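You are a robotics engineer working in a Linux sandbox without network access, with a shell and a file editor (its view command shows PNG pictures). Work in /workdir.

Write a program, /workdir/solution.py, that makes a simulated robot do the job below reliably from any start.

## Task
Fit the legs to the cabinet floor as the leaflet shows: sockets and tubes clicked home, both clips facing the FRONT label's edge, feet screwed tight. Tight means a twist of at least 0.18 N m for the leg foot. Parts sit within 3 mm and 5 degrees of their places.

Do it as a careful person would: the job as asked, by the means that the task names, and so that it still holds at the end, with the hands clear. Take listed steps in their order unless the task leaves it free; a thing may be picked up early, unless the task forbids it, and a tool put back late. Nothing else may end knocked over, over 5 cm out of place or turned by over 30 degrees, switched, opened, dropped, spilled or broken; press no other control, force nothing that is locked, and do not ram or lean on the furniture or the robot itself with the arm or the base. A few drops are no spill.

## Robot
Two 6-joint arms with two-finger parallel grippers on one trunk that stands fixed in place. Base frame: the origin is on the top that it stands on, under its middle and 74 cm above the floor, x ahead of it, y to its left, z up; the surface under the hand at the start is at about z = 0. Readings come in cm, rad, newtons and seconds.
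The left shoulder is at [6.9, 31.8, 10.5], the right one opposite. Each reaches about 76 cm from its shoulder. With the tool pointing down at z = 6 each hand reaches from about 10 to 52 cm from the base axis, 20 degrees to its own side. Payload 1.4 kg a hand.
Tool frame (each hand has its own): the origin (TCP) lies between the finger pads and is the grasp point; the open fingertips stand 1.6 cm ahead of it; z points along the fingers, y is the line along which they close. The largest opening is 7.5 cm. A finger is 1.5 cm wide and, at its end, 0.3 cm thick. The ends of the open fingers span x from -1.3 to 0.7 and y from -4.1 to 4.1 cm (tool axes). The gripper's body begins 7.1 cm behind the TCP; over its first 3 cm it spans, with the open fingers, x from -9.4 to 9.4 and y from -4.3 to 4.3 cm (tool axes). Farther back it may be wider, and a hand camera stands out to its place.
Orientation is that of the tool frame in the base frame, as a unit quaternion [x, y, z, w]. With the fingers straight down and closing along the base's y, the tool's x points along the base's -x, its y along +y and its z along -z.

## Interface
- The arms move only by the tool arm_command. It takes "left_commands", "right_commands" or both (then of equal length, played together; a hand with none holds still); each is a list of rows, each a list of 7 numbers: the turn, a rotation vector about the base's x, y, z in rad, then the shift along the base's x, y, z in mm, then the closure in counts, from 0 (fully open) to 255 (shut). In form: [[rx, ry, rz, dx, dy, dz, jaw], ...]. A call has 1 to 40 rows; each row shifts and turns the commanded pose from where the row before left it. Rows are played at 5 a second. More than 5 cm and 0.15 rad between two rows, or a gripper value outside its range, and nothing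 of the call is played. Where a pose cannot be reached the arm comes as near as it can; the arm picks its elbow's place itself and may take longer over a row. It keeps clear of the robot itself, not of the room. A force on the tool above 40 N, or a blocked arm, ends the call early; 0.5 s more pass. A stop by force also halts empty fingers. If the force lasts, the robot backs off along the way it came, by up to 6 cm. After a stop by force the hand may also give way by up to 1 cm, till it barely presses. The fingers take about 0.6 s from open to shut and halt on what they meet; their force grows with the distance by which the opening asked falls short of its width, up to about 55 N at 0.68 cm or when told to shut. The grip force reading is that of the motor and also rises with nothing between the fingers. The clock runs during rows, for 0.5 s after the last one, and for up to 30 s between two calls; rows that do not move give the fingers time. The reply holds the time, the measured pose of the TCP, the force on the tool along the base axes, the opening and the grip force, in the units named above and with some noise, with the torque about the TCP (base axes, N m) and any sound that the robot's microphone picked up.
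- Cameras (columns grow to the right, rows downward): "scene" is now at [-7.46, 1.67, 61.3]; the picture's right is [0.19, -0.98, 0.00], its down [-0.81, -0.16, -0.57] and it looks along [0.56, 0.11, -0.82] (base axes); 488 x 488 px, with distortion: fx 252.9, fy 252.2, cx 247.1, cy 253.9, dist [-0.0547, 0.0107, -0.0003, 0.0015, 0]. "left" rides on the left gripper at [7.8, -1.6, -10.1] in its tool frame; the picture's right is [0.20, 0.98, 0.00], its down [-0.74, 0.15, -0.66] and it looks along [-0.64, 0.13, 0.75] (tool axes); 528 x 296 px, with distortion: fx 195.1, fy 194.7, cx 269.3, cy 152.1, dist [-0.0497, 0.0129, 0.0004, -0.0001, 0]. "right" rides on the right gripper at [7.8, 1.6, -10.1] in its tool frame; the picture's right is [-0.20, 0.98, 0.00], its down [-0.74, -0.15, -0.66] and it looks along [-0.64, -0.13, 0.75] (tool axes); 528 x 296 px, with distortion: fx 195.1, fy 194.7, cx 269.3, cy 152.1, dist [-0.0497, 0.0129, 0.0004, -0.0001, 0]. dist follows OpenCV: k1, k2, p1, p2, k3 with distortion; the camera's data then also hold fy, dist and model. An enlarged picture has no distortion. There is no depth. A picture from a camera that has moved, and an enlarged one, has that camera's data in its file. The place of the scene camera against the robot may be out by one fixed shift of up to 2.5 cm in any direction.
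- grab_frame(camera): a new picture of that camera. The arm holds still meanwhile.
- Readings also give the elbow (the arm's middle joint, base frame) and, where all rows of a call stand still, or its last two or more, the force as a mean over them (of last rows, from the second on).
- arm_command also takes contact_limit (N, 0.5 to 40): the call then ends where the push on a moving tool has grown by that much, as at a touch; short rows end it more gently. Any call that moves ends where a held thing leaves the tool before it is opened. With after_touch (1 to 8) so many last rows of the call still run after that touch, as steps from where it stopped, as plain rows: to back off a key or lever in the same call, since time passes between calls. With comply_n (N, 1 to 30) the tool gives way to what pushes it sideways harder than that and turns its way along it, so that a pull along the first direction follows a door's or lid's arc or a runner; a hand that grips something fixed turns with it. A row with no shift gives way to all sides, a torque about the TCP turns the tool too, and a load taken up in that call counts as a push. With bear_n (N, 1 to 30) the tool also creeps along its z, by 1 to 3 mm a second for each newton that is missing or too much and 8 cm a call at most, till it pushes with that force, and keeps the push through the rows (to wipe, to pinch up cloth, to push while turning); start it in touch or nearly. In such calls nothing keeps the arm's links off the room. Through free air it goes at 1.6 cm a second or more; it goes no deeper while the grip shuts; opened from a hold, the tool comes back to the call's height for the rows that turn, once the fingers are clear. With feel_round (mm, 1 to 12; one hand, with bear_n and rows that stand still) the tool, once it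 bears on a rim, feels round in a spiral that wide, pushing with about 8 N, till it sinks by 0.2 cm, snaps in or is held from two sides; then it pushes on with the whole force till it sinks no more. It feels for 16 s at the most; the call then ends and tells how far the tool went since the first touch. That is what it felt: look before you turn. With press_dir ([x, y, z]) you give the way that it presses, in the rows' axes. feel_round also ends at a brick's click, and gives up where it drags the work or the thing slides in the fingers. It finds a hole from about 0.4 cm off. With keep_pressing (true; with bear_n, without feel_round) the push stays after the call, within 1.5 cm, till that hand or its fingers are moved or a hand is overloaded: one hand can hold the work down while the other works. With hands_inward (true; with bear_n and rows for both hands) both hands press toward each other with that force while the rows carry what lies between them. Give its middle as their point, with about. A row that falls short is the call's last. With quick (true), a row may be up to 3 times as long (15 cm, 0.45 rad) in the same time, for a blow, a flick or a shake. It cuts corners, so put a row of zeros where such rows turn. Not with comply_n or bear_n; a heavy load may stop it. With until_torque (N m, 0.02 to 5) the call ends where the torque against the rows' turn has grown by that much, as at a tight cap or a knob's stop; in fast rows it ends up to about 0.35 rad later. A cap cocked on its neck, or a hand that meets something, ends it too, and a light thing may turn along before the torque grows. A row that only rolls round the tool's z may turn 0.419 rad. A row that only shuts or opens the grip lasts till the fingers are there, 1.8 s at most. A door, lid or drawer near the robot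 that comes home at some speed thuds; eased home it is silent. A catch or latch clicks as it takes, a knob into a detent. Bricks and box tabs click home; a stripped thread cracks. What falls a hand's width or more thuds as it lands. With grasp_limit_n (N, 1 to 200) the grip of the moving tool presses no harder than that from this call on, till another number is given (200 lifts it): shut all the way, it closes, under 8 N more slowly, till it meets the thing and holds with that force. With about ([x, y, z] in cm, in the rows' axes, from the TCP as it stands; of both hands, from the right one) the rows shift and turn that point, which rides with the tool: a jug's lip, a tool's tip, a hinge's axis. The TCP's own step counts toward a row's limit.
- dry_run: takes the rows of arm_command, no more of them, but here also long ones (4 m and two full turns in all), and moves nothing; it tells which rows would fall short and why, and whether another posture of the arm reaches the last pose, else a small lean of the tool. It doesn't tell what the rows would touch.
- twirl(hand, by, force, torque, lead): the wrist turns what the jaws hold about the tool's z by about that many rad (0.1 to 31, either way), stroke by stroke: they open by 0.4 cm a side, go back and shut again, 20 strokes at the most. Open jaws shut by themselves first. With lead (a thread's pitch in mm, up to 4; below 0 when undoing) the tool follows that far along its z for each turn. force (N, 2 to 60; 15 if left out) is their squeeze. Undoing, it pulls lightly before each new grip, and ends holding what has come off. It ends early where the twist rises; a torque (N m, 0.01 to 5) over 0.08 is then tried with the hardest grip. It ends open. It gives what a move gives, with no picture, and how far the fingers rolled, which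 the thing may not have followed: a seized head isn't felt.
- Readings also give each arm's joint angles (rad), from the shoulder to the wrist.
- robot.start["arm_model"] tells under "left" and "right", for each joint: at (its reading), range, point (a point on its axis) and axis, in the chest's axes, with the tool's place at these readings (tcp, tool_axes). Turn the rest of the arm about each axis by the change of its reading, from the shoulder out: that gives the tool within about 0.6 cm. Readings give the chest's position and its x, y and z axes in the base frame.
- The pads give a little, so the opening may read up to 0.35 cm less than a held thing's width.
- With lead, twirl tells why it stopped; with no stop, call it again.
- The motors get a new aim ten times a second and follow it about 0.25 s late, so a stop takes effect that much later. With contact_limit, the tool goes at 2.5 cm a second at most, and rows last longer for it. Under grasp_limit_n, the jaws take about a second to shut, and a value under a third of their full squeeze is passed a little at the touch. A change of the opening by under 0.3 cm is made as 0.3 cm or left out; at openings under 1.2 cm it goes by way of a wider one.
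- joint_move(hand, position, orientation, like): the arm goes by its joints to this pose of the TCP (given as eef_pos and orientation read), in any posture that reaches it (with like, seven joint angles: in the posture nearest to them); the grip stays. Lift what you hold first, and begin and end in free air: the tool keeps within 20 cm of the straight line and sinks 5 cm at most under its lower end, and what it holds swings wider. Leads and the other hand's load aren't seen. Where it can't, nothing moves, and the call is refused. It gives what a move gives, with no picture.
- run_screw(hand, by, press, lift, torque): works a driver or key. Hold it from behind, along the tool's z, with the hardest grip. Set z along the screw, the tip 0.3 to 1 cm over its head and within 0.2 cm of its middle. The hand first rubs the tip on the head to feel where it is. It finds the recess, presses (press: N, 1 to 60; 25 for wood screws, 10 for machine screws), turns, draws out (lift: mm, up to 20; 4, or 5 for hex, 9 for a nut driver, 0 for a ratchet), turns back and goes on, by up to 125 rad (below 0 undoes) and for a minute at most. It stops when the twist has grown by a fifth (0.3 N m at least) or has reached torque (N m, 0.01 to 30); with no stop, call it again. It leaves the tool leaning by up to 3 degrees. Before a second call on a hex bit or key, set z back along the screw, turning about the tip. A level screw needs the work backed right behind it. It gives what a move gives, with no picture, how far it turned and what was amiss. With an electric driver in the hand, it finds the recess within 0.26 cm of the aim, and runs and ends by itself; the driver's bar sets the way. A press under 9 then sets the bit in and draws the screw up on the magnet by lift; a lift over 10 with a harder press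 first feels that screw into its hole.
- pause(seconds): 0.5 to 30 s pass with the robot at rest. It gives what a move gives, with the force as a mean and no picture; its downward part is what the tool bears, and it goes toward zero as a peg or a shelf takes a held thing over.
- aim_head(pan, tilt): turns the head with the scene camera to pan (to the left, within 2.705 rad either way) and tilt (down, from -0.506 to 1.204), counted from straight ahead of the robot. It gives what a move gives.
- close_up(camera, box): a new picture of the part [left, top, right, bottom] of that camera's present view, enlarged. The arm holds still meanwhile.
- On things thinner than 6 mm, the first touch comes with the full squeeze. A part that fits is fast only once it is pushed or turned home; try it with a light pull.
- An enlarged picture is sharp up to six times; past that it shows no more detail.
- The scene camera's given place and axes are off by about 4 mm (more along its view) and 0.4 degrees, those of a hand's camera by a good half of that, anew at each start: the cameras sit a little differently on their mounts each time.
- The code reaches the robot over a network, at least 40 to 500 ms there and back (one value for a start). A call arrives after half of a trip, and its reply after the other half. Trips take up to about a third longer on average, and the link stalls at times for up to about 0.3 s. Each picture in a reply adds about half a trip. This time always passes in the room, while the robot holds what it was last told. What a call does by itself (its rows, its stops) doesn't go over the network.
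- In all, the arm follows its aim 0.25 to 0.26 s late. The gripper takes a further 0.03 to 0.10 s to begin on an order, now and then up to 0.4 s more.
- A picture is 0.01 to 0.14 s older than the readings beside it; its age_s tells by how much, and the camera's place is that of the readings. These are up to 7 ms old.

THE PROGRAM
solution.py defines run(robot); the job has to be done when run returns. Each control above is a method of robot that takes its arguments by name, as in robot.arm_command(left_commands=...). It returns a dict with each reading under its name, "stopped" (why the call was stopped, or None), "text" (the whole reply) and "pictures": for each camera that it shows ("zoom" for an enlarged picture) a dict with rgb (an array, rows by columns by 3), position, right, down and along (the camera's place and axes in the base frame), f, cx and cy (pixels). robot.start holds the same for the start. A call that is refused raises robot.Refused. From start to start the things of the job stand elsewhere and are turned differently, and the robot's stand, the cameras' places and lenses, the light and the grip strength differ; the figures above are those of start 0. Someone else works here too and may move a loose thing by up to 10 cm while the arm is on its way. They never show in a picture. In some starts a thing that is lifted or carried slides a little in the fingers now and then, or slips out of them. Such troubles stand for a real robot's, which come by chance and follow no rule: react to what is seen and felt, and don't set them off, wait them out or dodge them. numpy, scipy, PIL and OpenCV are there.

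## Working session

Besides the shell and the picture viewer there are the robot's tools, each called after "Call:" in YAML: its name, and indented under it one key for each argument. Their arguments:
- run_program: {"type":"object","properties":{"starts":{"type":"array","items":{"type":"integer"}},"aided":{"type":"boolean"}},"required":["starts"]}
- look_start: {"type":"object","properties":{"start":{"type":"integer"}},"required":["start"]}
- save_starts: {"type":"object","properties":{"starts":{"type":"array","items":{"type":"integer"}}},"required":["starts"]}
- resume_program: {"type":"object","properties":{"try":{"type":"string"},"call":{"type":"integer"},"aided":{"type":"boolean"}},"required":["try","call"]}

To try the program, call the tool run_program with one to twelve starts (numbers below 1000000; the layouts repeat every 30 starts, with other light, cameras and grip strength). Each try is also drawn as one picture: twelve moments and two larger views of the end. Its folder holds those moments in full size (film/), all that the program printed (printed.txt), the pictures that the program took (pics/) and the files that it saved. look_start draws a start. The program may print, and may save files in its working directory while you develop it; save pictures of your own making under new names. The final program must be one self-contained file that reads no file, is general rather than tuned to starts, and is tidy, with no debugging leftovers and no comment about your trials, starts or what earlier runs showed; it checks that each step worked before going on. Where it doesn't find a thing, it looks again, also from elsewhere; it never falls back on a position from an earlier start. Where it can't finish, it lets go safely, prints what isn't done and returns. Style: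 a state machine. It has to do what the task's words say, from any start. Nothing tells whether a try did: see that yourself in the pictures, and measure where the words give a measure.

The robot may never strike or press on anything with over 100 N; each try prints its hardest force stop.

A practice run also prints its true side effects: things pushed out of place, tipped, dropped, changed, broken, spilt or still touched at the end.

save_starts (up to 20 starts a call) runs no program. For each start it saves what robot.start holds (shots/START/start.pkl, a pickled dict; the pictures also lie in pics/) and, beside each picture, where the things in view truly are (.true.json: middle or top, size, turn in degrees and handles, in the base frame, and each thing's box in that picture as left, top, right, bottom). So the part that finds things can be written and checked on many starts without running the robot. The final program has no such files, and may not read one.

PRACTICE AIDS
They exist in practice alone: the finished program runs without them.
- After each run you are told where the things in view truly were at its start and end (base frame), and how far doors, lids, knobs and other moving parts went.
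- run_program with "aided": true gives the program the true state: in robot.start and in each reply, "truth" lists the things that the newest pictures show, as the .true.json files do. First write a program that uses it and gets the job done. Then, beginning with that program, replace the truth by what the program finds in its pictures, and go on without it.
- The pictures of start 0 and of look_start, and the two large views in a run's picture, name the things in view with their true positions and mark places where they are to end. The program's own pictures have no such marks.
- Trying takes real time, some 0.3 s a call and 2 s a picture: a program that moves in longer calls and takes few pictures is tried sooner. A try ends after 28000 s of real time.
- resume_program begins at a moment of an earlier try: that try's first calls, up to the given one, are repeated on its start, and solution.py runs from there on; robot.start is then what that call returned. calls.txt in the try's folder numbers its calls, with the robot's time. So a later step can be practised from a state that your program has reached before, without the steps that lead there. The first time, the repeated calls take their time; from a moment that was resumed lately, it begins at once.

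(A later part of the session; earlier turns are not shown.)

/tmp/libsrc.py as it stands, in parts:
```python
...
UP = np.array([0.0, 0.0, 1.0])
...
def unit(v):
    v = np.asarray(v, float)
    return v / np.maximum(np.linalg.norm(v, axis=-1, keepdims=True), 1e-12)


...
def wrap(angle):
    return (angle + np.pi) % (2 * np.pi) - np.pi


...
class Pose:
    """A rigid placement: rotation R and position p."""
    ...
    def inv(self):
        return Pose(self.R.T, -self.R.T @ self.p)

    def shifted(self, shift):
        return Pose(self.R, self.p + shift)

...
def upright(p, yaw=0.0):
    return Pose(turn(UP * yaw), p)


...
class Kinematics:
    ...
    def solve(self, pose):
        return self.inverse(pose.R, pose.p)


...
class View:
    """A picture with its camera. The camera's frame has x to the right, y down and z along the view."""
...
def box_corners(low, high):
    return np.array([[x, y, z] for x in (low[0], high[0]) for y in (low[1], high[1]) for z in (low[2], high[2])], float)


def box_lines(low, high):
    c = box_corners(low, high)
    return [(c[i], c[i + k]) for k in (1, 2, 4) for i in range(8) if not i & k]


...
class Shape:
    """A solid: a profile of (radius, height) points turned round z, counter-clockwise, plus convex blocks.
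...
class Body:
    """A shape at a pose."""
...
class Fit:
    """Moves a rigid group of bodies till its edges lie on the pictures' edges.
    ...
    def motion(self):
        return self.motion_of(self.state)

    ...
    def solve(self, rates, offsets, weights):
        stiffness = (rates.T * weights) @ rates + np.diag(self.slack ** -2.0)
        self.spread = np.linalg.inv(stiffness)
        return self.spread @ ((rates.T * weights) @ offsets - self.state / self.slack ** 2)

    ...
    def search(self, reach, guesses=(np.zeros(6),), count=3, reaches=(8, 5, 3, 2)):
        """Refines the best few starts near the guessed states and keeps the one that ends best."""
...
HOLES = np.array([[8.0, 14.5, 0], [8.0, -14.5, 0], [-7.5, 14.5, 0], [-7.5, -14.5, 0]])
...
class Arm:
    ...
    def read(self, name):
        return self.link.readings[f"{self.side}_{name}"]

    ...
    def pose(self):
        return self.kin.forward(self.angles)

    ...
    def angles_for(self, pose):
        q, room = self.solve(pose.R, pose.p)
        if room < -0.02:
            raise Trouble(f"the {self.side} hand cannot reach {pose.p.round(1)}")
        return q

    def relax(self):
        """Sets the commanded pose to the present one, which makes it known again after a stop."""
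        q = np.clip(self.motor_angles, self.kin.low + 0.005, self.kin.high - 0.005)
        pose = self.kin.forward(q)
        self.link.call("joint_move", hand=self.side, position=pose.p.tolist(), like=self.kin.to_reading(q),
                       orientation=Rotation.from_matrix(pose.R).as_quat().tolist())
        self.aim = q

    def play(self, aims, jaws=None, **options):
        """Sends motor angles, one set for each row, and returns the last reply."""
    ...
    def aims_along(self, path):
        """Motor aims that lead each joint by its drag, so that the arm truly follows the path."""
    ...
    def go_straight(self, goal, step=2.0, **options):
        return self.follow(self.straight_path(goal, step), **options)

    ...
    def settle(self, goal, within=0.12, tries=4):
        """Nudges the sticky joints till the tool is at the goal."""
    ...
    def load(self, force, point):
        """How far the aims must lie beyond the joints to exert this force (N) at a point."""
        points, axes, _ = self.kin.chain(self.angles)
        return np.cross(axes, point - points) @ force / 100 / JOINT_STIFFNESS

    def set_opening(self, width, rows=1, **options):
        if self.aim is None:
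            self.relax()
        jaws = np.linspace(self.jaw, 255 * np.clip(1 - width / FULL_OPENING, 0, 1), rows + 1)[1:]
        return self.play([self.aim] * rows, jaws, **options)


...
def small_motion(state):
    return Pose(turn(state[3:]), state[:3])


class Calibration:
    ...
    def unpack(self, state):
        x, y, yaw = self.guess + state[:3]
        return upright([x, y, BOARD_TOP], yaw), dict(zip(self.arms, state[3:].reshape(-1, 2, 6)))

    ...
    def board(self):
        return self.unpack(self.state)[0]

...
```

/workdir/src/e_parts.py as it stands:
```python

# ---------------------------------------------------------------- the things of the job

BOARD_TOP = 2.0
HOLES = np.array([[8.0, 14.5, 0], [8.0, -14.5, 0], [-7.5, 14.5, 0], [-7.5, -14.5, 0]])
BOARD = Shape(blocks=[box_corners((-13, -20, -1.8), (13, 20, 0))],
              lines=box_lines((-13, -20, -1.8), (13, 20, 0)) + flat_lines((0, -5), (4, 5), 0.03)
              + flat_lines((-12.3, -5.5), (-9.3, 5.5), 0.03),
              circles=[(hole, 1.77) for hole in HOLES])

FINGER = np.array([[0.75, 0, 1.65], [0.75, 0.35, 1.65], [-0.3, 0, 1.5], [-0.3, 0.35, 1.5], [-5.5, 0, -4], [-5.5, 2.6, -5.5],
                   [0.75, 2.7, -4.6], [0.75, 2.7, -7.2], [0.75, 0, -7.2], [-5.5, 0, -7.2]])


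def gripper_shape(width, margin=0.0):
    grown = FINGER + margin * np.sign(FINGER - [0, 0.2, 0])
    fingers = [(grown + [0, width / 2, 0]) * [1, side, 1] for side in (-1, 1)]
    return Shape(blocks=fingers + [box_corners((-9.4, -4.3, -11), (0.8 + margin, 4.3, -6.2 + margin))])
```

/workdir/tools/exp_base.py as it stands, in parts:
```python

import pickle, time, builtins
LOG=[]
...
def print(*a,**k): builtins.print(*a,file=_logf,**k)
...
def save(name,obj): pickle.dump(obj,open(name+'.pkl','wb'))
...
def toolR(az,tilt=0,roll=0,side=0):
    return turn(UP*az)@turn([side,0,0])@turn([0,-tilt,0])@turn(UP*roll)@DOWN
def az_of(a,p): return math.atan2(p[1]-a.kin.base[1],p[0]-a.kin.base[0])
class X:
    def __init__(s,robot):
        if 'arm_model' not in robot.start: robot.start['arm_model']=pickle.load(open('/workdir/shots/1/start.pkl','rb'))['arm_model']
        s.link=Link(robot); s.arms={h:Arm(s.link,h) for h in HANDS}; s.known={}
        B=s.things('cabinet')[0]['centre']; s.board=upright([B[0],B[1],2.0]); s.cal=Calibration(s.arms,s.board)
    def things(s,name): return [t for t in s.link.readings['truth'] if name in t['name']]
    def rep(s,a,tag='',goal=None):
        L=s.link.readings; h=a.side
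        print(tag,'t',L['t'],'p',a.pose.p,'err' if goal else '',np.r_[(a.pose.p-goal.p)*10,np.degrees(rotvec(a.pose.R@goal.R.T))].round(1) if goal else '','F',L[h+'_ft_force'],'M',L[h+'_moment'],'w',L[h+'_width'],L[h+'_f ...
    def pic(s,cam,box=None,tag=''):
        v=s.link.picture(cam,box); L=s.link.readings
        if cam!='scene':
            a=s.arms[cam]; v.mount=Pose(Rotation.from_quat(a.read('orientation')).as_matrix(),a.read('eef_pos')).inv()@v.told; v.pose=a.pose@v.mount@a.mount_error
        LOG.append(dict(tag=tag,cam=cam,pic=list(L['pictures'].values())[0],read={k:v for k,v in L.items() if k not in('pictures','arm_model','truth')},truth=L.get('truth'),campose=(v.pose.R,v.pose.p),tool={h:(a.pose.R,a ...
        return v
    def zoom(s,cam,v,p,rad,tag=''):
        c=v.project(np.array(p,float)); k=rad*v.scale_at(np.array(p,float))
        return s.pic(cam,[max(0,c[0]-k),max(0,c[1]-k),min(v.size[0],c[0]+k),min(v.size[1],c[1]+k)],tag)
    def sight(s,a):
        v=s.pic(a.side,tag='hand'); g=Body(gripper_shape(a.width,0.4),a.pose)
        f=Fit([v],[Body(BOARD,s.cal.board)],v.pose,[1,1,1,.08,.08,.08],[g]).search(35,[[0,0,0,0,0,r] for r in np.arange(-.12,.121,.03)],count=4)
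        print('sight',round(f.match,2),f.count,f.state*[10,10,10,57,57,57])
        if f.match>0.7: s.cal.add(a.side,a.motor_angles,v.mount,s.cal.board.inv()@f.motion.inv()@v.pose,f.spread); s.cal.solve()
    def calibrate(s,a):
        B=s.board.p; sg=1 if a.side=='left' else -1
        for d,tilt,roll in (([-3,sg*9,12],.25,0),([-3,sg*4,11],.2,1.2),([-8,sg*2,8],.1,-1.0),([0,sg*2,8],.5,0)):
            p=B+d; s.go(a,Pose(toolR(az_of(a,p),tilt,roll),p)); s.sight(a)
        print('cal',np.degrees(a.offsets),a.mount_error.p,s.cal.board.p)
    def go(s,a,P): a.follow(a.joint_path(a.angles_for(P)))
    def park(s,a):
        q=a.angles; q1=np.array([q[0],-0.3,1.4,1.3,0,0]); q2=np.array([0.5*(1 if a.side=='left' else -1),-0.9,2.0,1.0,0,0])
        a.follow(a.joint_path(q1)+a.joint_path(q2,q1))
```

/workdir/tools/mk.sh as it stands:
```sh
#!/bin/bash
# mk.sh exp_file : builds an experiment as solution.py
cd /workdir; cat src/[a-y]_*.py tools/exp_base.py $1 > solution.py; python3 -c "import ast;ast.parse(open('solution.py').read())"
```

```bash
cd /workdir; python3 - <<'E'
s=open('src/e_parts.py').read()
add='''
SOCKET = Shape([(0, 0), (1.5, 0), (1.7, 0.2), (1.7, 0.9), (2.9, 0.9), (2.9, 1.2), (2.15, 1.2), (2.15, 3.7), (1.93, 3.7),
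                (1.75, 3.52), (1.75, 1.2), (0, 1.2)])
TUBE = Shape([(0, 0), (1.5, 0), (1.7, 0.2), (1.7, 4.0), (2.1, 4.0), (2.1, 4.4), (1.7, 4.4), (1.7, 8.65), (1.55, 8.8),
              (1.36, 8.8), (1.22, 8.65), (1.22, 3.0), (0, 3.0)])
FOOT = Shape([(0, 0), (0.88, 0), (1.19, 0.31), (1.19, 2.6), (1.65, 2.6), (1.65, 3.1), (2.6, 3.1), (2.6, 4.5), (2.5, 4.6),
              (2.0, 4.6), (2.0, 4.45), (0, 4.45)])
PLATE, NECK = ((3.3, -2.6, 0), (3.7, 2.6, 1.8)), ((2.1, -0.7, 0.3), (3.3, 0.7, 1.5))
CLIP = Shape([(1.9, 0), (2.19, 0), (2.19, 1.8), (1.9, 1.8), (1.75, 1.65), (1.75, 0.15)],
             [box_corners(*PLATE), box_corners(*NECK)], box_lines(*PLATE) + box_lines(*NECK)[8:])

FINGER ='''
s=s.replace("\nFINGER =",add,1)
open('src/e_parts.py','w').write(s)
E
cat >> tools/exp_base.py <<'E'
    def held(s,a,shape,guess,tag=''):
        "in-hand pose from the hand camera"
        v=View.__new__(View); v=s.pic(a.side,tag='w'+tag); P=a.pose@guess
        z=s.zoom(a.side,v,P(shape.middle),shape.radius+1,'z'+tag); g=Body(gripper_shape(a.width,0.15),a.pose)
        f=Fit([z],[Body(shape,P)],Pose(a.pose.R,a.pose.p),[.5,.3,.5,.02,.08,.08 if shape is CLIP else .001],[g]).search(25)
        H=a.pose.inv()@f.motion@P
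        print(' held',tag,round(f.match,2),f.count,f.state*[10,10,10,57,57,57]); return H,v
    def site(s,a,v,p,extra,screens,tag=''):
        z=s.zoom(a.side,v,p,7,'s'+tag); g=Body(gripper_shape(a.width,0.4),a.pose)
        f=Fit([v,z],[Body(BOARD,s.cal.board)]+extra,Pose(None,p),[.5,.5,.5,.02,.02,.02],[g]+screens).search(10,reaches=(5,4,3,2,2))
        print(' site',tag,round(f.match,2),f.count,f.state*[10,10,10,57,57,57],'sd',np.sqrt(np.diag(f.spread))[:3]*10); return f.motion
    def pick(s,a,name,shape,near,z,tilt,roll=0):
        t=min(s.things(name),key=lambda t:np.hypot(t['centre'][0]-near[0],t['centre'][1]-near[1])) if s.things(name) else None
        t=min([t for t in s.truth0 if name in t['name']],key=lambda t:np.hypot(t['centre'][0]-near[0],t['centre'][1]-near[1]))
        p=np.array([*t['centre'][:2],0])+(s.cal.board.p-s.board.p); az=az_of(a,p); yaw=0
        if shape is CLIP:
            y=np.radians(t['yaw']); p[:2]+=0.75*np.array([-np.sin(y),np.cos(y)]); yaw=y-np.pi/2; az=az+wrap(yaw+np.pi-az+roll) ; roll=0
        P=upright(p,yaw); G=Pose(toolR(az,tilt,roll),p+UP*z); H=Pose(toolR(az,0.4,roll),[*p[:2],18])
        a.set_opening(7.5); s.go(a,Pose(toolR(az_of(a,a.pose.p),0.5),[*a.pose.p[:2],20])); s.go(a,H); a.go_straight(G.shifted(UP*5))
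        v=s.pic(a.side,tag='hover'+name); zv=s.zoom(a.side,v,P(shape.middle),7,'hoverz'+name)
        f=Fit([zv],[Body(shape,P)],Pose(None,P(shape.middle)),[1,1,.3,.02,.02,.1 if shape is CLIP else .001],[Body(gripper_shape(7.5,.3),a.pose)]).search(40)
        print(' part',name,round(f.match,2),f.count,f.state*[10,10,10,57,57,57])
        G=f.motion@G; P=f.motion@P
        a.go_straight(G,step=1.5); a.settle(G); s.rep(a,'at',G); a.set_opening(0,grasp_limit_n=200); s.rep(a,'grip',G)
        hold=a.pose.inv()@P; a.go_straight(G.shifted(UP*4)); a.go_straight(H.shifted(UP*2)); return hold
    def above(s,a,shape,hold,seat,lift,extra,tag,yaw=None):
        az=az_of(a,seat); tool=lambda H,T,y: T@upright([0,0,0],y)@H.inv()
        if yaw is None:
            t0=tool(hold,upright(seat),0); yaw=wrap(az+np.pi-t0.yaw)
        T=upright(seat); G=tool(hold,T,yaw).shifted(UP*lift)
        s.go(a,Pose(toolR(az,0.4),[*G.p[:2],max(G.p[2]+2,19)])); a.go_straight(G.shifted(UP*1.5)); a.go_straight(G,step=1)
        for k in range(2):
            hold,v=s.held(a,shape,hold,tag)
            M=s.site(a,v,seat+UP*(lift-1.2),extra,[Body(shape,a.pose@hold)],tag)
            G=tool(hold,M@T,yaw); a.settle(G.shifted(UP*(lift-.3*(k+1))),0.06); s.rep(a,'above',G.shifted(UP*(lift-.3*(k+1))))
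        return G,hold
    def press(s,a,G,hold,forces,tag):
        for F in forces:
            q=a.angles_for(G); aim=q-a.offsets+a.load(-UP*F,(a.pose@hold).p)+LEAD
            a.play([(a.aim+aim)/2 if a.aim is not None else aim,aim,aim]); s.rep(a,f'{tag} F={F}',G)
            if 'click' in s.link.readings['text'] or a.aim is None: return True
E
sed -i 's/s.known={}/s.known={}; s.truth0=list(robot.start["truth"])/' tools/exp_base.py
python3 - <<'E'
import json,glob
for t in json.load(open(glob.glob('/workdir/shots/1/pics/*scene.true.json')[0])): print(t) if isinstance(t,dict) else print(t)
E
```

```text
time_s
things
```

```bash
cd /workdir; python3 - <<'E'
import json,glob
for t in json.load(open(glob.glob('/workdir/shots/1/pics/*scene.true.json')[0]))['things']: print(t['name'],t['centre'],t['yaw'],t['tilt'])
E
cat > exp/e4.py <<'E'
LEAD=0
def run(robot):
    x=X(robot); L,R=x.arms['left'],x.arms['right']
    x.park(R); x.calibrate(L); x.park(L); x.calibrate(R); x.park(R)
    hole=x.cal.board(HOLES[2]); seat=hole-UP*0.9
    hold=x.pick(L,'socket',SOCKET,(25,5),3.0,0.1)
    G,hold=x.above(L,SOCKET,hold,seat,2.2,[],'socket')
    L.go_straight(G.shifted(UP*0.9),step=0.4); x.rep(L,'mouth',G)
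    x.press(L,G,hold,[0,3,6,9,12,15,18,21,24,27,30,33],'socket')
    x.pic('left',tag='after')
    L.play([L.motor_angles]*2); x.rep(L,'unload',G)
    L.set_opening(7.5,rows=2); L.go_straight(G.shifted(UP*6)); x.park(L); x.pic('scene',tag='after'); print(x.things('socket'))
    save('log',LOG)
    hold=x.pick(R,'tube',TUBE,(20,-45),6.6,0.1)
    S=Body(SOCKET,upright(seat))
    G,hold=x.above(R,TUBE,hold,seat+UP*1.2,3.8,[S],'tube')
    R.go_straight(G.shifted(UP*2.5),step=0.4); x.rep(R,'mouth',G)
    for h in (2,1.5,1,.5): R.play(R.aims_along([R.angles_for(G.shifted(UP*h))])*2); x.rep(R,'in',G)
    x.press(R,G,hold,[0,3,6,9,12,15,18,21,24,27,30,33],'tube')
    R.play([R.motor_angles]*2); x.rep(R,'unload',G)
    R.set_opening(7.5,rows=2); R.go_straight(G.shifted(UP*6)); x.park(R); x.pic('scene',tag='after'); print(x.things('tube'))
    save('log',LOG); save('cal',(x.cal.state,x.cal.guess))
E
tools/mk.sh exp/e4.py
```

```text
cabinet floor [32.0, -19.0, 1.1] -90.0 0
toe kick clip [42.4, 10.3, 0.9] 61.0 0
toe kick clip [53.5, 19.7, 0.9] -142.0 0
leg socket [15.9, 11.9, 1.9] 129.0 0
leg tube [24.1, -47.1, 4.4] -77.0 0
leg foot [18.2, -64.0, 2.3] 167.0 0
leg socket [19.9, 23.3, 1.9] -104.0 0
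leg tube [32.4, -45.6, 4.4] -110.0 0
leg foot [38.6, -73.5, 2.3] 11.0 0
leg socket [27.1, 9.1, 1.9] -85.0 0
leg tube [39.5, -47.2, 4.4] -90.0 0
leg foot [57.5, -56.6, 2.3] -163.0 0
leg socket [30.2, 21.9, 1.9] -117.0 0
leg tube [51.8, -45.4, 4.4] -80.0 0
leg foot [8.7, -44.2, 2.3] -53.0 0
foot holder [34.5, -58.5, 1.1] -90.0 0
```

Call:
run_program:
  starts: [1]
  aided: true

```text
start 1: the program crashed; ended at 11 s after 5 calls; force stops 0; side effects: none; picture: runs/010_start1/film.png
truly, at the start (base frame, cm): cabinet floor middle [32.0, -19.0, 1.1], turned -90.0 degrees; toe kick clip middle [42.4, 10.3, 0.9], turned 61.0 degrees; toe kick clip middle [53.5, 19.7, 0.9], turned -142.0 degrees; leg socket middle [15.9, 11.9, 1.9], turned 129.0 degrees; leg tube middle [24.1, -47.1, 4.4], turned -77.0 degrees; leg foot middle [18.2, -64.0, 2.3], turned 167.0 degrees; leg socket middle [19.9, 23.3, 1.9], turned -104.0 degrees; leg tube middle [32.4, -45.6, 4.4], turned -110.0 degrees; leg foot middle [38.6, -73.5, 2.3], turned 11.0 degrees; leg socket middle [27.1, 9.1, 1.9], turned -85.0 degrees; leg tube middle [39.5, -47.2, 4.4], turned -90.0 degrees; leg foot middle [57.5, -56.6, 2.3], turned -163.0 degrees; leg socket middle [30.2, 21.9, 1.9], turned -117.0 degrees; leg tube middle [51.8, -45.4, 4.4], turned -80.0 degrees; leg foot middle [8.7, -44.2, 2.3], turned -53.0 degrees; foot holder middle [34.5, -58.5, 1.1], turned -90.0 degrees
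truly, at the end (base frame, cm): cabinet floor middle [32.0, -19.0, 1.1], turned -90.0 degrees; toe kick clip middle [42.4, 10.3, 0.9], turned 61.0 degrees; leg socket middle [15.9, 11.9, 1.9], turned 129.0 degrees; leg tube middle [24.1, -47.1, 4.4], turned -77.0 degrees; leg foot middle [18.2, -64.0, 2.3], turned 167.0 degrees; leg socket middle [19.9, 23.3, 1.9], turned -104.0 degrees; leg tube middle [32.4, -45.6, 4.4], turned -110.0 degrees; leg foot middle [38.6, -73.5, 2.3], turned 11.0 degrees; leg socket middle [27.1, 9.1, 1.9], turned -85.0 degrees; leg tube middle [39.5, -47.2, 4.4], turned -90.0 degrees; leg foot middle [57.5, -56.6, 2.3], turned -163.0 degrees; leg tube middle [51.8, -45.4, 4.4], turned -80.0 degrees; leg foot middle [8.7, -44.2, 2.3], turned -53.0 degrees; leg leaflet middle [58.9, -19.9, 13.3], turned -88.0 degrees; foot holder middle [34.5, -58.5, 1.1], turned -90.0 degrees
Traceback (most recent call last):
  File "solution.py", line 840, in run
    x.park(R); x.calibrate(L); x.park(L); x.calibrate(R); x.park(R)
               ~~~~~~~~~~~^^^
  File "solution.py", line 790, in calibrate
    p=B+d; s.go(a,Pose(toolR(az_of(a,p),tilt,roll),p)); s.sight(a)
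           ~~~~^^^^^^^^^^^^^^^^^^^^^^^^^^^^^^^^^^^^^^^
  File "solution.py", line 792, in go
    def go(s,a,P): a.follow(a.joint_path(a.angles_for(P)))
                                         ~~~~~~~~~~~~^^^
  File "solution.py", line 591, in angles_for
    raise Trouble(f"the {self.side} hand cannot reach {pose.p.round(1)}")
<run_path>.Trouble: the left hand cannot reach [ 29. -15.  13.]
```

```bash
cd /workdir; python3 - <<'E'
s=open('tools/exp_base.py').read()
s=s.replace("p=B+d; s.go(a,Pose(toolR(az_of(a,p),tilt,roll),p)); s.sight(a)","""p=B+d
            while a.solve(toolR(az_of(a,p),tilt,roll),p)[1]<0.05: p=p-unit((p-a.kin.base)*[1,1,0])
            s.go(a,Pose(toolR(az_of(a,p),tilt,roll),p)); s.sight(a)""")
s=s.replace("([-3,sg*4,11],.2,1.2),([-8,sg*2,8],.1,-1.0),([0,sg*2,8],.5,0)","([-3,sg*4,11],.2,.9),([-8,sg*2,9],.1,-.8),([0,sg*2,10],.5,0)")
s=s.replace("B=s.board.p; sg=","s.go(a,Pose(toolR(az_of(a,a.pose.p),0.5),[*a.pose.p[:2],max(22,a.pose.p[2])])) if a.pose.p[2]<15 else 0; B=s.board.p; s.go(a,Pose(toolR(az_of(a,B),0.5),a.kin.base+unit((B-a.kin.base)*[1,1,0])*33+UP*12)); sg=")
open('tools/exp_base.py','w').write(s)
E
tools/mk.sh exp/e4.py
```

```text
(no output)
```

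Call:
run_program:
  starts: [1]
  aided: true

```text
start 1: the program ran to its end; ended at 202 s after 116 calls; force stops 0; side effects: none; picture: runs/011_start1/film.png
truly, at the start (base frame, cm): cabinet floor middle [32.0, -19.0, 1.1], turned -90.0 degrees; toe kick clip middle [42.4, 10.3, 0.9], turned 61.0 degrees; toe kick clip middle [53.5, 19.7, 0.9], turned -142.0 degrees; leg socket middle [15.9, 11.9, 1.9], turned 129.0 degrees; leg tube middle [24.1, -47.1, 4.4], turned -77.0 degrees; leg foot middle [18.2, -64.0, 2.3], turned 167.0 degrees; leg socket middle [19.9, 23.3, 1.9], turned -104.0 degrees; leg tube middle [32.4, -45.6, 4.4], turned -110.0 degrees; leg foot middle [38.6, -73.5, 2.3], turned 11.0 degrees; leg socket middle [27.1, 9.1, 1.9], turned -85.0 degrees; leg tube middle [39.5, -47.2, 4.4], turned -90.0 degrees; leg foot middle [57.5, -56.6, 2.3], turned -163.0 degrees; leg socket middle [30.2, 21.9, 1.9], turned -117.0 degrees; leg tube middle [51.8, -45.4, 4.4], turned -80.0 degrees; leg foot middle [8.7, -44.2, 2.3], turned -53.0 degrees; foot holder middle [34.5, -58.5, 1.1], turned -90.0 degrees
truly, at the end (base frame, cm): cabinet floor middle [32.0, -19.0, 1.1], turned -90.0 degrees; toe kick clip middle [42.4, 10.3, 0.9], turned 61.0 degrees; toe kick clip middle [53.5, 19.7, 0.9], turned -142.0 degrees; leg socket middle [15.9, 11.9, 1.9], turned 129.0 degrees; leg tube middle [24.5, -4.5, 6.8], turned 22.0 degrees; leg foot middle [18.2, -64.0, 2.3], turned 167.0 degrees; leg socket middle [19.9, 23.3, 1.9], turned -104.0 degrees; leg tube middle [32.4, -45.6, 4.4], turned -110.0 degrees; leg foot middle [38.6, -73.5, 2.3], turned 11.0 degrees; leg socket middle [24.5, -4.5, 3.0], turned -103.0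 degrees; leg tube middle [39.5, -47.2, 4.4], turned -90.0 degrees; leg foot middle [57.5, -56.6, 2.3], turned -163.0 degrees; leg socket middle [30.2, 21.9, 1.9], turned -117.0 degrees; leg tube middle [51.8, -45.4, 4.4], turned -80.0 degrees; leg foot middle [8.7, -44.2, 2.3], turned -53.0 degrees; foot holder middle [34.5, -58.5, 1.1], turned -90.0 degrees
```

```bash
cd /workdir; cat runs/011_start1/log.txt | cut -c1-330
```

```text
sight 0.97 221 [-3.25 -0.51  1.37 -1.49 -0.35 -0.34]
sight 0.97 187 [-1.28 -1.   -1.7   0.23 -0.27 -0.27]
sight 0.97 214 [-3.35  1.82 -0.64 -0.15 -0.22  0.52]
sight 0.96 272 [ 0.3   0.01  1.26 -0.14  0.36 -0.15]
cal [ 0.2   0.34  0.31  1.43 -0.08  0.28] [-0.04  0.11 -0.1 ] [ 31.58 -18.98   2.  ]
sight 0.92 192 [-0.19  0.62  8.75 -3.07  1.13  0.16]
sight 0.92 232 [ 4.87  1.46  3.08 -0.16  0.34 -0.57]
sight 0.83 287 [ 0.28 -0.69 -0.6   0.17 -0.28  0.28]
sight 0.93 271 [ 0.97  0.35  0.54 -0.03  0.24 -0.28]
cal [-0.63  0.1   0.2   2.82  0.45  0.74] [ 0.04 -0.14 -0.47] [ 31.12 -19.13   2.  ]
 part socket 0.73 299 [-0.85  0.62 -1.75  0.48  0.44 -0.  ]
at t 72.0 p [26.16  9.06  2.86] err [ 0.2  0.4  0.4 -0.1 -0.  -0. ] F [1.2, -0.4, 3.5] M [0.03, 0.1, 0.05] w 7.5 0.0 []
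grip t 73.8 p [26.14  9.13  2.82] err [ 0.   1.1 -0.1  0.  -0.  -0.1] F [0.2, 1.7, 5.5] M [0.0, 0.17, 0.1] w 4.11 59.8 []
 held socket 0.74 439 [ 1.16 -0.15 -0.02 -0.12  0.12  0.  ]
 site socket 0.88 396 [-1.01  1.39 -0.84  0.3   0.26 -0.06] sd [0.11 0.11 0.45]
above t 92.1 p [23.87 -4.41  5.9 ] err [ 1.1  0.1 -0.2 -0.  -0.   0.1] F [-0.3, 0.1, 1.4] M [0.04, 0.06, -0.1] w 4.11 59.9 []
 held socket 0.75 437 [ 0.1  -0.08 -0.01  0.   -0.02  0.  ]
 site socket 0.93 519 [-1.49  0.98  1.82  1.12  1.07 -0.09] sd [0.09 0.1  0.7 ]
above t 99.1 p [23.71 -4.6   6.02] err [-0.5 -1.1  1.4 -0.2 -0.2 -0.7] F [-2.1, 3.8, -0.1] M [-0.07, 0.07, 0.06] w 4.11 59.4 []
mouth t 101.0 p [23.78 -4.53  5.31] err [ 0.2 -0.3 10.2 -0.2 -0.   0.1] F [-0.9, 0.4, 1.9] M [0.04, 0.03, -0.07] w 4.11 59.7 []
socket F=0 t 102.6 p [23.81 -4.53  4.82] err [ 0.5 -0.3  5.4 -0.4 -0.1 -0. ] F [0.7, -2.1, 1.5] M [0.06, 0.05, 0.01] w 4.11 59.4 []
socket F=3 t 104.1 p [23.74 -4.47  4.6 ] err [-0.2  0.3  3.2 -0.3 -0.1 -0.1] F [-0.4, 2.3, 0.7] M [0.06, 0.04, 0.0] w 4.11 60.2 []
socket F=6 t 105.5 p [23.73 -4.5   4.14] err [-0.3  0.  -1.4 -0.   0.1 -0.1] F [-1.2, 1.3, 6.4] M [0.02, -0.08, 0.01] w 4.11 59.6 []
socket F=9 t 107.0 p [23.73 -4.49  4.09] err [-0.3  0.1 -1.9 -0.   0.1 -0.1] F [1.6, -0.4, 8.2] M [0.03, -0.01, -0.01] w 4.11 59.9 []
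socket F=12 t 108.5 p [23.75 -4.53  4.08] err [-0.1 -0.4 -2.  -0.1  0.  -0.1] F [0.7, -0.9, 10.8] M [-0.02, 0.0, -0.01] w 4.11 59.9 []
socket F=15 t 110.0 p [23.74 -4.52  4.01] err [-0.1 -0.2 -2.7 -0.   0.1 -0.1] F [-1.1, 2.0, 12.4] M [-0.01, -0.06, -0.02] w 4.11 59.3 []
socket F=18 t 111.4 p [23.73 -4.49  3.93] err [-0.3  0.1 -3.6  0.1  0.1 -0.1] F [-1.4, 2.7, 14.0] M [-0.01, -0.03, 0.0] w 4.11 59.5 []
socket F=21 t 112.9 p [23.73 -4.49  3.93] err [-0.3  0.1 -3.6  0.1  0.1 -0.1] F [-1.5, 1.4, 17.1] M [0.04, -0.02, 0.0] w 4.11 59.7 []
socket F=24 t 114.4 p [23.64 -4.5   3.78] err [-1.1 -0.  -5.   0.3  0.2  0. ] F [-3.4, 3.3, 21.3] M [-0.03, -0.32, 0.04] w 4.11 59.1 ['heard: snap']
socket F=27 t 116.0 p [23.65 -4.43  3.73] err [-1.1  0.7 -5.5  0.4  0.2  0.1] F [-0.5, 0.3, 24.9] M [0.02, -0.28, 0.02] w 4.11 59.7 []
socket F=30 t 117.5 p [23.62 -4.4   3.64] err [-1.3  1.  -6.4  0.6  0.2  0.1] F [-0.9, 1.1, 25.9] M [0.02, -0.29, 0.04] w 4.11 59.7 []
socket F=33 t 119.1 p [23.56 -4.3   3.29] err [-2.   2.  -9.9  1.1  0.5  0.2] F [-2.6, 2.4, 27.1] M [0.01, -0.13, 0.05] w 4.11 59.2 []
unload t 121.1 p [23.7  -4.56  4.06] err [-0.6 -0.6 -2.2  0.  -0.   0.2] F [0.9, -1.3, 3.9] M [0.04, -0.07, 0.05] w 4.11 60.0 []
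[{'name': 'leg socket', 'centre': [15.9, 11.9, 1.9], 'size': [5.8, 5.8, 3.7], 'yaw': 129.0, 'tilt': 0, 'foot_top_z': [0.0, 3.7]}, {'name': 'leg socket', 'centre': [19.9, 23.3, 1.9], 'size': [5.8, 5.8, 3.7], 'yaw': -104.0, 'tilt': 0, 'foot_top_z': [0.0, 3.7]}, {'name': 'leg socket', 'centre': [24.5, -4.5, 3.0], 'size': [5.8, 5.8,
 part tube 0.76 305 [-3.96 -1.36  0.11 -0.27  0.17 -0.  ]
at t 142.2 p [ 22.88 -47.38   6.56] err [ 0.5 -0.2 -0.5  0.   0.2  0.4] F [1.9, 1.1, 2.7] M [0.01, 0.05, -0.09] w 7.5 0.1 []
grip t 143.8 p [ 22.87 -47.39   6.56] err [ 0.4 -0.3 -0.5  0.2  0.   0.6] F [1.0, 1.2, 3.7] M [-0.01, 0.05, -0.03] w 3.3 60.3 []
 held tube 0.73 304 [-0.08  0.84  0.75 -0.31  0.38  0.  ]
 site tube 0.78 609 [ 0.62  1.28 -0.85 -0.04 -0.02 -0.31] sd [0.11 0.15 0.33]
above t 159.0 p [23.85 -4.44 12.32] err [-0.5  0.  -0.2 -0.1  0.1  0.2] F [2.7, 3.6, 2.0] M [-0.02, 0.08, 0.1] w 3.3 60.4 []
 held tube 0.72 307 [-0.08  0.24  0.22 -0.07  0.07  0.  ]
 site tube 0.77 617 [-0.41  2.09  0.41  0.01 -0.2  -0.3 ] sd [0.11 0.15 0.34]
above t 166.0 p [23.78 -4.42 12.12] err [-0.2 -0.4 -0.7 -0.2  0.3 -0.1] F [0.4, -1.6, -3.1] M [0.06, -0.04, 0.1] w 3.3 59.8 []
mouth t 167.7 p [23.87 -4.37 11.48] err [ 0.7  0.2 25.  -0.1 -0.  -0. ] F [3.8, 3.9, 2.0] M [-0.03, 0.08, 0.02] w 3.3 60.1 []
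in t 168.9 p [23.78 -4.32 10.95] err [-0.2  0.6 19.7  0.1  0.2  0. ] F [3.7, 3.8, 2.5] M [-0.1, 0.01, 0.01] w 3.3 60.0 []
in t 170.2 p [23.75 -4.41 10.2 ] err [-0.5 -0.2 12.1 -0.1  0.2 -0.1] F [3.5, 4.1, 1.2] M [-0.03, 0.12, 0.03] w 3.3 59.9 []
in t 171.6 p [23.8  -4.41  9.67] err [ 0.  -0.2  6.8 -0.   0.  -0. ] F [2.4, 4.1, 1.4] M [-0.03, 0.08, -0.05] w 3.3 59.7 []
in t 172.8 p [23.8  -4.4   9.42] err [ 0.  -0.2  4.3  0.  -0.  -0. ] F [3.0, 3.4, 1.9] M [-0.01, 0.06, -0.06] w 3.3 60.0 []
tube F=0 t 174.4 p [23.8  -4.41  9.37] err [-0.  -0.2  3.8  0.1  0.1 -0.1] F [0.7, 1.6, 1.9] M [-0.07, 0.04, 0.0] w 3.3 59.7 []
tube F=3 t 175.9 p [23.77 -4.45  9.14] err [-0.3 -0.6  1.5  0.   0.1 -0.1] F [-0.7, -1.2, 3.6] M [-0.03, 0.06, -0.02] w 3.3 59.7 []
tube F=6 t 177.4 p [23.75 -4.43  9.14] err [-0.5 -0.4  1.5  0.   0.1 -0. ] F [0.3, 0.6, 7.6] M [-0.08, 0.15, -0.01] w 3.3 60.0 []
tube F=9 t 178.9 p [23.76 -4.51  9.1 ] err [-0.4 -1.2  1.1  0.   0.3 -0.2] F [1.4, 1.1, 10.4] M [-0.13, 0.12, 0.03] w 3.3 59.7 []
tube F=12 t 180.4 p [23.79 -4.47  9.06] err [-0.1 -0.8  0.7  0.1  0.2 -0.2] F [-1.3, -0.7, 11.5] M [-0.13, 0.15, -0.02] w 3.3 60.5 []
tube F=15 t 181.9 p [23.7  -4.44  9.04] err [-1.  -0.5  0.5  0.   0.3  0. ] F [-0.4, -1.5, 13.6] M [-0.09, 0.13, 0.01] w 3.3 59.8 []
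tube F=18 t 183.4 p [23.71 -4.45  9.04] err [-0.9 -0.6  0.5  0.   0.3 -0. ] F [-0.2, -0.5, 17.1] M [-0.15, 0.14, -0.03] w 3.3 59.4 []
tube F=21 t 185.0 p [23.71 -4.45  8.99] err [-0.9 -0.7  0.   0.   0.3 -0. ] F [0.8, 1.2, 20.1] M [-0.17, 0.16, -0.01] w 3.3 59.9 []
tube F=24 t 186.4 p [23.72 -4.46  8.93] err [-0.8 -0.8 -0.6 -0.1  0.3 -0.1] F [-0.4, -0.1, 22.4] M [-0.17, 0.13, -0.01] w 3.3 60.3 []
tube F=27 t 188.1 p [23.58 -4.58  8.72] err [-2.2 -1.9 -2.7 -0.3  0.6  0. ] F [1.0, 0.6, 25.5] M [-0.17, 0.46, 0.04] w 3.3 60.0 ['heard: snap']
tube F=30 t 189.5 p [23.57 -4.65  8.56] err [-2.3 -2.6 -4.3 -0.6  0.8 -0.1] F [0.8, 0.2, 27.1] M [-0.23, 0.44, 0.08] w 3.3 59.5 []
tube F=33 t 191.0 p [23.6  -4.63  8.32] err [-2.  -2.4 -6.7 -0.9  1.   0.1] F [0.1, -2.5, 27.0] M [-0.14, 0.3, 0.05] w 3.3 59.9 []
unload t 192.5 p [23.8  -4.45  9.04] err [-0.  -0.6  0.5  0.1  0.3 -0.1] F [-0.2, -0.6, 4.2] M [-0.06, 0.16, 0.07] w 3.3 60.0 []
[{'name': 'leg tube', 'centre': [24.5, -4.5, 6.8], 'size': [4.2, 4.2, 8.8], 'yaw': 22.0, 'tilt': 0, 'foot_top_z': [2.4, 11.2]}, {'name': 'leg tube', 'centre': [32.4, -45.6, 4.4], 'size': [4.2, 4.2, 8.8], 'yaw': -110.0, 'tilt': 0, 'foot_top_z': [0.0, 8.8]}, {'name': 'leg tube', 'centre': [39.5, -47.2, 4.4], 'size': [4.2, 4.2, 8.8
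```

```bash
cd /workdir; tail -32 runs/011_start1/calls.txt | cut -c1-150; python3 - <<'E'
s=open('tools/exp_base.py').read()
s=s.replace("    def things(s,name)","""    def restore(s,run):
        s.cal.state,s.cal.guess=pickle.load(open(f'/workdir/runs/{run}/cal.pkl','rb'))
        for side,(o,m) in s.cal.unpack(s.cal.state)[1].items(): s.arms[side].offsets,s.arms[side].mount_error=o.copy(),small_motion(m)
        s.truth0=json.load(open(glob.glob('/workdir/shots/%s/pics/*scene.true.json'%run.split('start')[1])[0]))['things']
    def things(s,name)""",1).replace("import pickle, time, builtins","import pickle, time, builtins, json, glob")
s=s.replace("B=s.things('cabinet')[0]['centre'];","B=(s.things('cabinet') or [dict(centre=[32,-19])])[0]['centre'];").replace('s.truth0=list(robot.start["truth"])','s.truth0=list(robot.start.get("truth",[]))').replace("s.link.readings['truth'] if","s.link.readings.get('truth',[]) if")
s=s.replace("if 'click' in s.link","if 'snap' in s.link")
open('tools/exp_base.py','w').write(s)
E
```

```text
85 156.8 s close_up
86 157.4 s close_up
87 159.0 s arm_command
88 159.5 s grab_frame
89 160.1 s close_up
90 160.6 s close_up
91 162.2 s arm_command
92 163.5 s arm_command
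93 164.8 s arm_command
94 166.0 s arm_command
95 167.7 s arm_command
96 168.9 s arm_command
97 170.2 s arm_command
98 171.6 s arm_command
99 172.8 s arm_command
100 174.4 s arm_command
101 175.9 s arm_command
102 177.4 s arm_command
103 178.9 s arm_command
104 180.4 s arm_command
105 181.9 s arm_command
106 183.4 s arm_command
107 185.0 s arm_command
108 186.4 s arm_command
109 188.1 s arm_command
110 189.5 s arm_command
111 191.0 s arm_command
112 192.5 s arm_command
113 194.5 s arm_command
114 196.5 s arm_command
115 201.6 s arm_command
116 202.0 s grab_frame
```

```bash
cd /workdir; cat > exp/e5.py <<'E'
LEAD=0
def run(robot):
    x=X(robot); x.restore('011_start1'); L,R=x.arms['left'],x.arms['right']
    R.jaw=255
    hole=x.cal.board(HOLES[2]); seat=hole-UP*0.9
    G=R.pose; P=upright(seat+UP*1.2); hold=G.inv()@P; q0=R.angles
    def meas(tag):
        H,v=x.held(R,TUBE,hold,tag); x.site(R,v,seat+UP*2,[Body(SOCKET,upright(seat))],[Body(TUBE,R.pose@H)],tag); print(' dq',(R.angles-q0)*1000,'lag',(R.aim-R.motor_angles)*1000 if R.aim is not None else None)
    R.relax(); meas('0')
    for F in (15,25,30,33,36,40,44,48):
        x.press(R,G,hold,[F],'tube'); meas(str(F))
        if R.aim is None: break
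    R.play([q0-R.offsets]*3); x.rep(R,'unload',G); meas('un')
    R.play([R.aim]*12,bear_n=30); x.rep(R,'bear',G); R.aim=None; meas('bear')
    R.relax(); x.rep(R,'relax',G); R.play([q0-R.offsets]*3); x.rep(R,'unload',G); meas('un')
    R.set_opening(7.5,rows=2); R.go_straight(G.shifted(UP*6)); x.park(R)
    x.go(L,Pose(toolR(-.5,.5),[30,15,22]))
    hold=x.pick(L,'clip',CLIP,(42,10),1.95,0.2,roll=np.pi-0.0)
    save('log',LOG)
E
sed -i 's/^    x.go(L,Pose(toolR(-.5.*$//; s/^    hold=x.pick(L,.clip.*$//' exp/e5.py; tools/mk.sh exp/e5.py
```

```text
(no output)
```

Call:
resume_program:
  try: "011_start1"
  call: 112
  aided: true

```text
start 1: the program ran to its end; ended at 246 s after 53 calls; force stops 1, the hardest at 42 N; side effects: none; picture: runs/012_start1/film.png
truly, at the start (base frame, cm): cabinet floor middle [32.0, -19.0, 1.1], turned -90.0 degrees; toe kick clip middle [42.4, 10.3, 0.9], turned 61.0 degrees; toe kick clip middle [53.5, 19.7, 0.9], turned -142.0 degrees; leg socket middle [15.9, 11.9, 1.9], turned 129.0 degrees; leg tube middle [24.1, -47.1, 4.4], turned -77.0 degrees; leg foot middle [18.2, -64.0, 2.3], turned 167.0 degrees; leg socket middle [19.9, 23.3, 1.9], turned -104.0 degrees; leg tube middle [32.4, -45.6, 4.4], turned -110.0 degrees; leg foot middle [38.6, -73.5, 2.3], turned 11.0 degrees; leg socket middle [27.1, 9.1, 1.9], turned -85.0 degrees; leg tube middle [39.5, -47.2, 4.4], turned -90.0 degrees; leg foot middle [57.5, -56.6, 2.3], turned -163.0 degrees; leg socket middle [30.2, 21.9, 1.9], turned -117.0 degrees; leg tube middle [51.8, -45.4, 4.4], turned -80.0 degrees; leg foot middle [8.7, -44.2, 2.3], turned -53.0 degrees; foot holder middle [34.5, -58.5, 1.1], turned -90.0 degrees
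truly, at the end (base frame, cm): cabinet floor middle [32.0, -19.0, 1.1], turned -90.0 degrees; toe kick clip middle [42.4, 10.3, 0.9], turned 61.0 degrees; toe kick clip middle [53.5, 19.7, 0.9], turned -142.0 degrees; leg socket middle [15.9, 11.9, 1.9], turned 129.0 degrees; leg tube middle [24.5, -4.5, 6.8], turned 22.0 degrees; leg foot middle [18.2, -64.0, 2.3], turned 167.0 degrees; leg socket middle [19.9, 23.3, 1.9], turned -104.0 degrees; leg tube middle [32.4, -45.6, 4.4], turned -110.0 degrees; leg foot middle [38.6, -73.5, 2.3], turned 11.0 degrees; leg socket middle [24.5, -4.5, 3.0], turned -103.0 degrees; leg tube middle [39.5, -47.2, 4.4], turned -90.0 degrees; leg foot middle [57.5, -56.6, 2.3], turned -163.0 degrees; leg socket middle [30.2, 21.9, 1.9], turned -117.0 degrees; leg tube middle [51.8, -45.4, 4.4], turned -80.0 degrees; leg foot middle [8.7, -44.2, 2.3], turned -53.0 degrees; foot holder middle [34.5, -58.5, 1.1], turned -90.0 degrees
```

```bash
cd /workdir; cat runs/012_start1/log.txt | cut -c1-330
```

```text
 held 0 0.68 306 [-0.55  1.41 -1.35  0.06 -0.4  -0.  ]
 site 0 0.75 586 [-0.5   1.52 -0.    0.   -0.06 -0.27] sd [0.12 0.13 0.3 ]
 dq [ 0. -1. -1.  2.  0.  0.] lag [ 0.  1.  1. -2.  0.  0.]
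tube F=15 t 197.0 p [23.77 -4.44  8.99] err [-0.2  0.1 -0.5  0.1  0.1  0.1] F [1.5, 2.2, 15.3] M [-0.24, 0.3, 0.04] w 3.3 60.0 []
 held 15 0.69 306 [-0.52  1.24 -1.17  0.03 -0.4  -0.  ]
 site 15 0.76 589 [-0.68  1.78 -1.06  0.12  0.01 -0.3 ] sd [0.12 0.13 0.3 ]
 dq [ 0.  0.  2. -2. -2. -2.] lag [  0.    54.38  41.4  -26.84   1.26   2.21]
tube F=25 t 200.2 p [23.64 -4.46  8.83] err [-1.5 -0.1 -2.  -0.1  0.3  0.3] F [0.4, -0.6, 23.0] M [-0.32, 0.34, 0.08] w 3.3 60.0 []
 held 25 0.68 290 [-0.46  0.88 -1.44  0.06 -0.44 -0.  ]
 site 25 0.76 591 [-1.81  1.2  -2.65 -0.06  0.23 -0.27] sd [0.12 0.13 0.3 ]
 dq [ 2.  2.  6. -3. -4. -2.] lag [ -2.    88.69  66.29 -45.06   3.67   2.11]
tube F=30 t 203.5 p [23.62 -4.62  8.55] err [-1.8 -1.7 -4.8 -0.5  0.6  0.3] F [-0.6, 0.1, 25.8] M [-0.33, 0.34, 0.06] w 3.3 60.0 []
 held 30 0.7 307 [-0.46  1.19 -1.09  0.14 -0.48 -0.  ]
 site 30 0.76 594 [-2.79 -0.75 -5.52 -0.49  0.56 -0.15] sd [0.12 0.12 0.31]
 dq [ 0.  6. 13. -5. -4. -4.] lag [  0.   102.37  73.1  -57.34   4.99   3.82]
tube F=33 t 206.8 p [23.61 -4.63  8.35] err [-1.9 -1.9 -6.9 -0.9  0.9  0.3] F [0.7, 0.2, 28.6] M [-0.33, 0.28, 0.04] w 3.3 60.3 []
 held 33 0.68 308 [-0.37  1.09 -1.37  0.02 -0.43  0.  ]
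 site 33 0.77 594 [-3.11 -1.34 -7.43 -0.77  0.79 -0.19] sd [0.12 0.12 0.31]
 dq [ 0. 13. 13. -5. -4. -4.] lag [  0.   105.33  80.41 -72.8    4.75   3.84]
tube F=36 t 210.1 p [23.58 -4.56  8.32] err [-2.1 -1.1 -7.2 -0.8  0.8  0.4] F [-0.5, -0.6, 31.0] M [-0.34, 0.3, 0.08] w 3.3 59.4 []
 held 36 0.69 308 [-0.37  1.05 -1.31 -0.02 -0.43  0.  ]
 site 36 0.76 598 [-3.29 -0.58 -7.82 -0.73  0.79 -0.18] sd [0.12 0.12 0.3 ]
 dq [ 2. 14. 13. -7. -4. -4.] lag [ -2.   114.81  87.82 -85.7    4.81   3.83]
tube F=40 t 213.5 p [23.57 -4.58  8.29] err [-2.3 -1.3 -7.4 -0.9  0.9  0.4] F [-1.8, -2.1, 33.2] M [-0.33, 0.3, 0.1] w 3.3 59.9 []
 held 40 0.68 307 [-0.47  1.37 -1.1  -0.06 -0.31  0.  ]
 site 40 0.77 598 [-3.67 -0.63 -8.26 -0.85  0.84 -0.18] sd [0.12 0.12 0.3 ]
 dq [ 2. 14. 14. -7. -4. -4.] lag [ -2.   129.39  98.16 -94.76   4.91   3.81]
tube F=44 t 216.9 p [23.6  -4.54  8.29] err [-2.  -0.9 -7.5 -0.8  0.8  0.4] F [1.1, -0.2, 37.3] M [-0.36, 0.3, 0.07] w 3.3 59.7 []
 held 44 0.68 306 [-0.37  1.32 -1.13  0.04 -0.4  -0.  ]
 site 44 0.77 597 [-3.25 -0.26 -8.23 -0.71  0.7  -0.2 ] sd [0.12 0.12 0.3 ]
 dq [ 2. 14. 14. -9. -4. -4.] lag [  -2.    143.53  109.19 -104.3     5.      3.79]
tube F=48 t 220.4 p [23.81 -4.4   9.03] err [ 0.2  0.5 -0.   0.1  0.   0.3] F [0.7, 0.5, 6.3] M [-0.19, 0.4, 0.04] w 3.3 60.3 ['stops so far: 1, the hardest at 42 N', 'stopped in row 3 (right hand): the force on the tool passed its limit at 42 N (the readings are from after the stop); the commanded pose is now the measured one']
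 held 48 0.69 307 [-0.14  1.28 -1.45  0.14 -0.33 -0.  ]
 site 48 0.76 588 [-0.35  1.87 -0.62  0.1  -0.16 -0.35] sd [0.12 0.12 0.3 ]
 dq [ 0.  0.  0. -2. -2. -5.] lag None
unload t 224.8 p [23.78 -4.4   9.09] err [-0.2  0.5  0.5  0.1 -0.1  0.4] F [1.0, -0.1, 0.4] M [-0.12, 0.29, 0.12] w 3.3 59.8 ['stops so far: 1, the hardest at 42 N']
 held un 0.69 310 [-0.05  1.37 -1.4   0.05 -0.4  -0.  ]
 site un 0.76 587 [-0.63  1.87 -0.18  0.07 -0.19 -0.29] sd [0.12 0.13 0.3 ]
 dq [ 2. -1. -1.  0.  0. -5.] lag [-2.  1.  1.  0.  0.  5.]
bear t 230.0 p [23.67 -4.53  8.69] err [-1.3 -0.8 -3.4  1.2 -0.7  0.6] F [-0.5, -0.5, 28.5] M [-0.56, 0.42, 0.11] w 3.3 60.0 ['stops so far: 1, the hardest at 42 N']
 held bear 0.67 306 [-0.74  1.28 -1.21  0.04  1.34 -0.  ]
 site bear 0.75 601 [-1.82  0.63 -4.18 -0.29  0.14 -0.26] sd [0.12 0.13 0.29]
 dq [  2. -26.  44. -42.  -2.  -9.] lag None
relax t 233.0 p [23.77 -4.4   9.07] err [-0.2  0.4  0.4  1.5 -1.1  0.8] F [0.2, 1.9, 2.6] M [-0.1, 0.09, 0.09] w 3.3 59.9 ['stops so far: 1, the hardest at 42 N']
unload t 234.5 p [23.82 -4.44  9.06] err [ 0.2  0.   0.2  1.  -0.7  0.6] F [-3.6, -6.4, -3.4] M [0.47, -0.26, 0.09] w 3.3 60.1 ['stops so far: 1, the hardest at 42 N']
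 held un 0.68 310 [-0.1   1.32 -1.21 -0.11  1.17  0.  ]
 site un 0.75 599 [-0.79  1.09 -0.57 -0.1   0.06 -0.32] sd [0.12 0.13 0.3 ]
 dq [  0. -19.  21. -23.  -2. -11.] lag [  0.  19. -21.  23.   2.  11.]
```

```bash
cd /workdir; cat > exp/e6.py <<'E'
LEAD=0
def run(robot):
    x=X(robot); x.restore('011_start1'); L,R=x.arms['left'],x.arms['right']
    hole=x.cal.board(HOLES[2]); seat=hole-UP*0.9
    hold=x.pick(R,'leg foot',FOOT,(18,-64),4.0,0.0)
    extra=[Body(SOCKET,upright(seat)),Body(TUBE,upright(seat+UP*1.2))]
    fs=seat+UP*(1.2+8.8-2.6)
    G,hold=x.above(R,FOOT,hold,fs,3.9,extra,'foot')
    save('log',LOG); save('G',(G.R,G.p,hold.R,hold.p))
    R.go_straight(G.shifted(UP*2.6),step=0.4); x.rep(R,'mouth',G)
    for h in (2.2,1.8,1.4,1,.5,0): R.play(R.aims_along([R.angles_for(G.shifted(UP*h))])*2); x.rep(R,'in',G)
    for F in (4,8): x.press(R,G,hold,[F],'foot'); print(x.things('leg foot'))
    x.pic('right',tag='in');print([t for t in x.things('leg foot') if t['centre'][2]>5])
    save('log',LOG)
E
tools/mk.sh exp/e6.py
```

```text
(no output)
```

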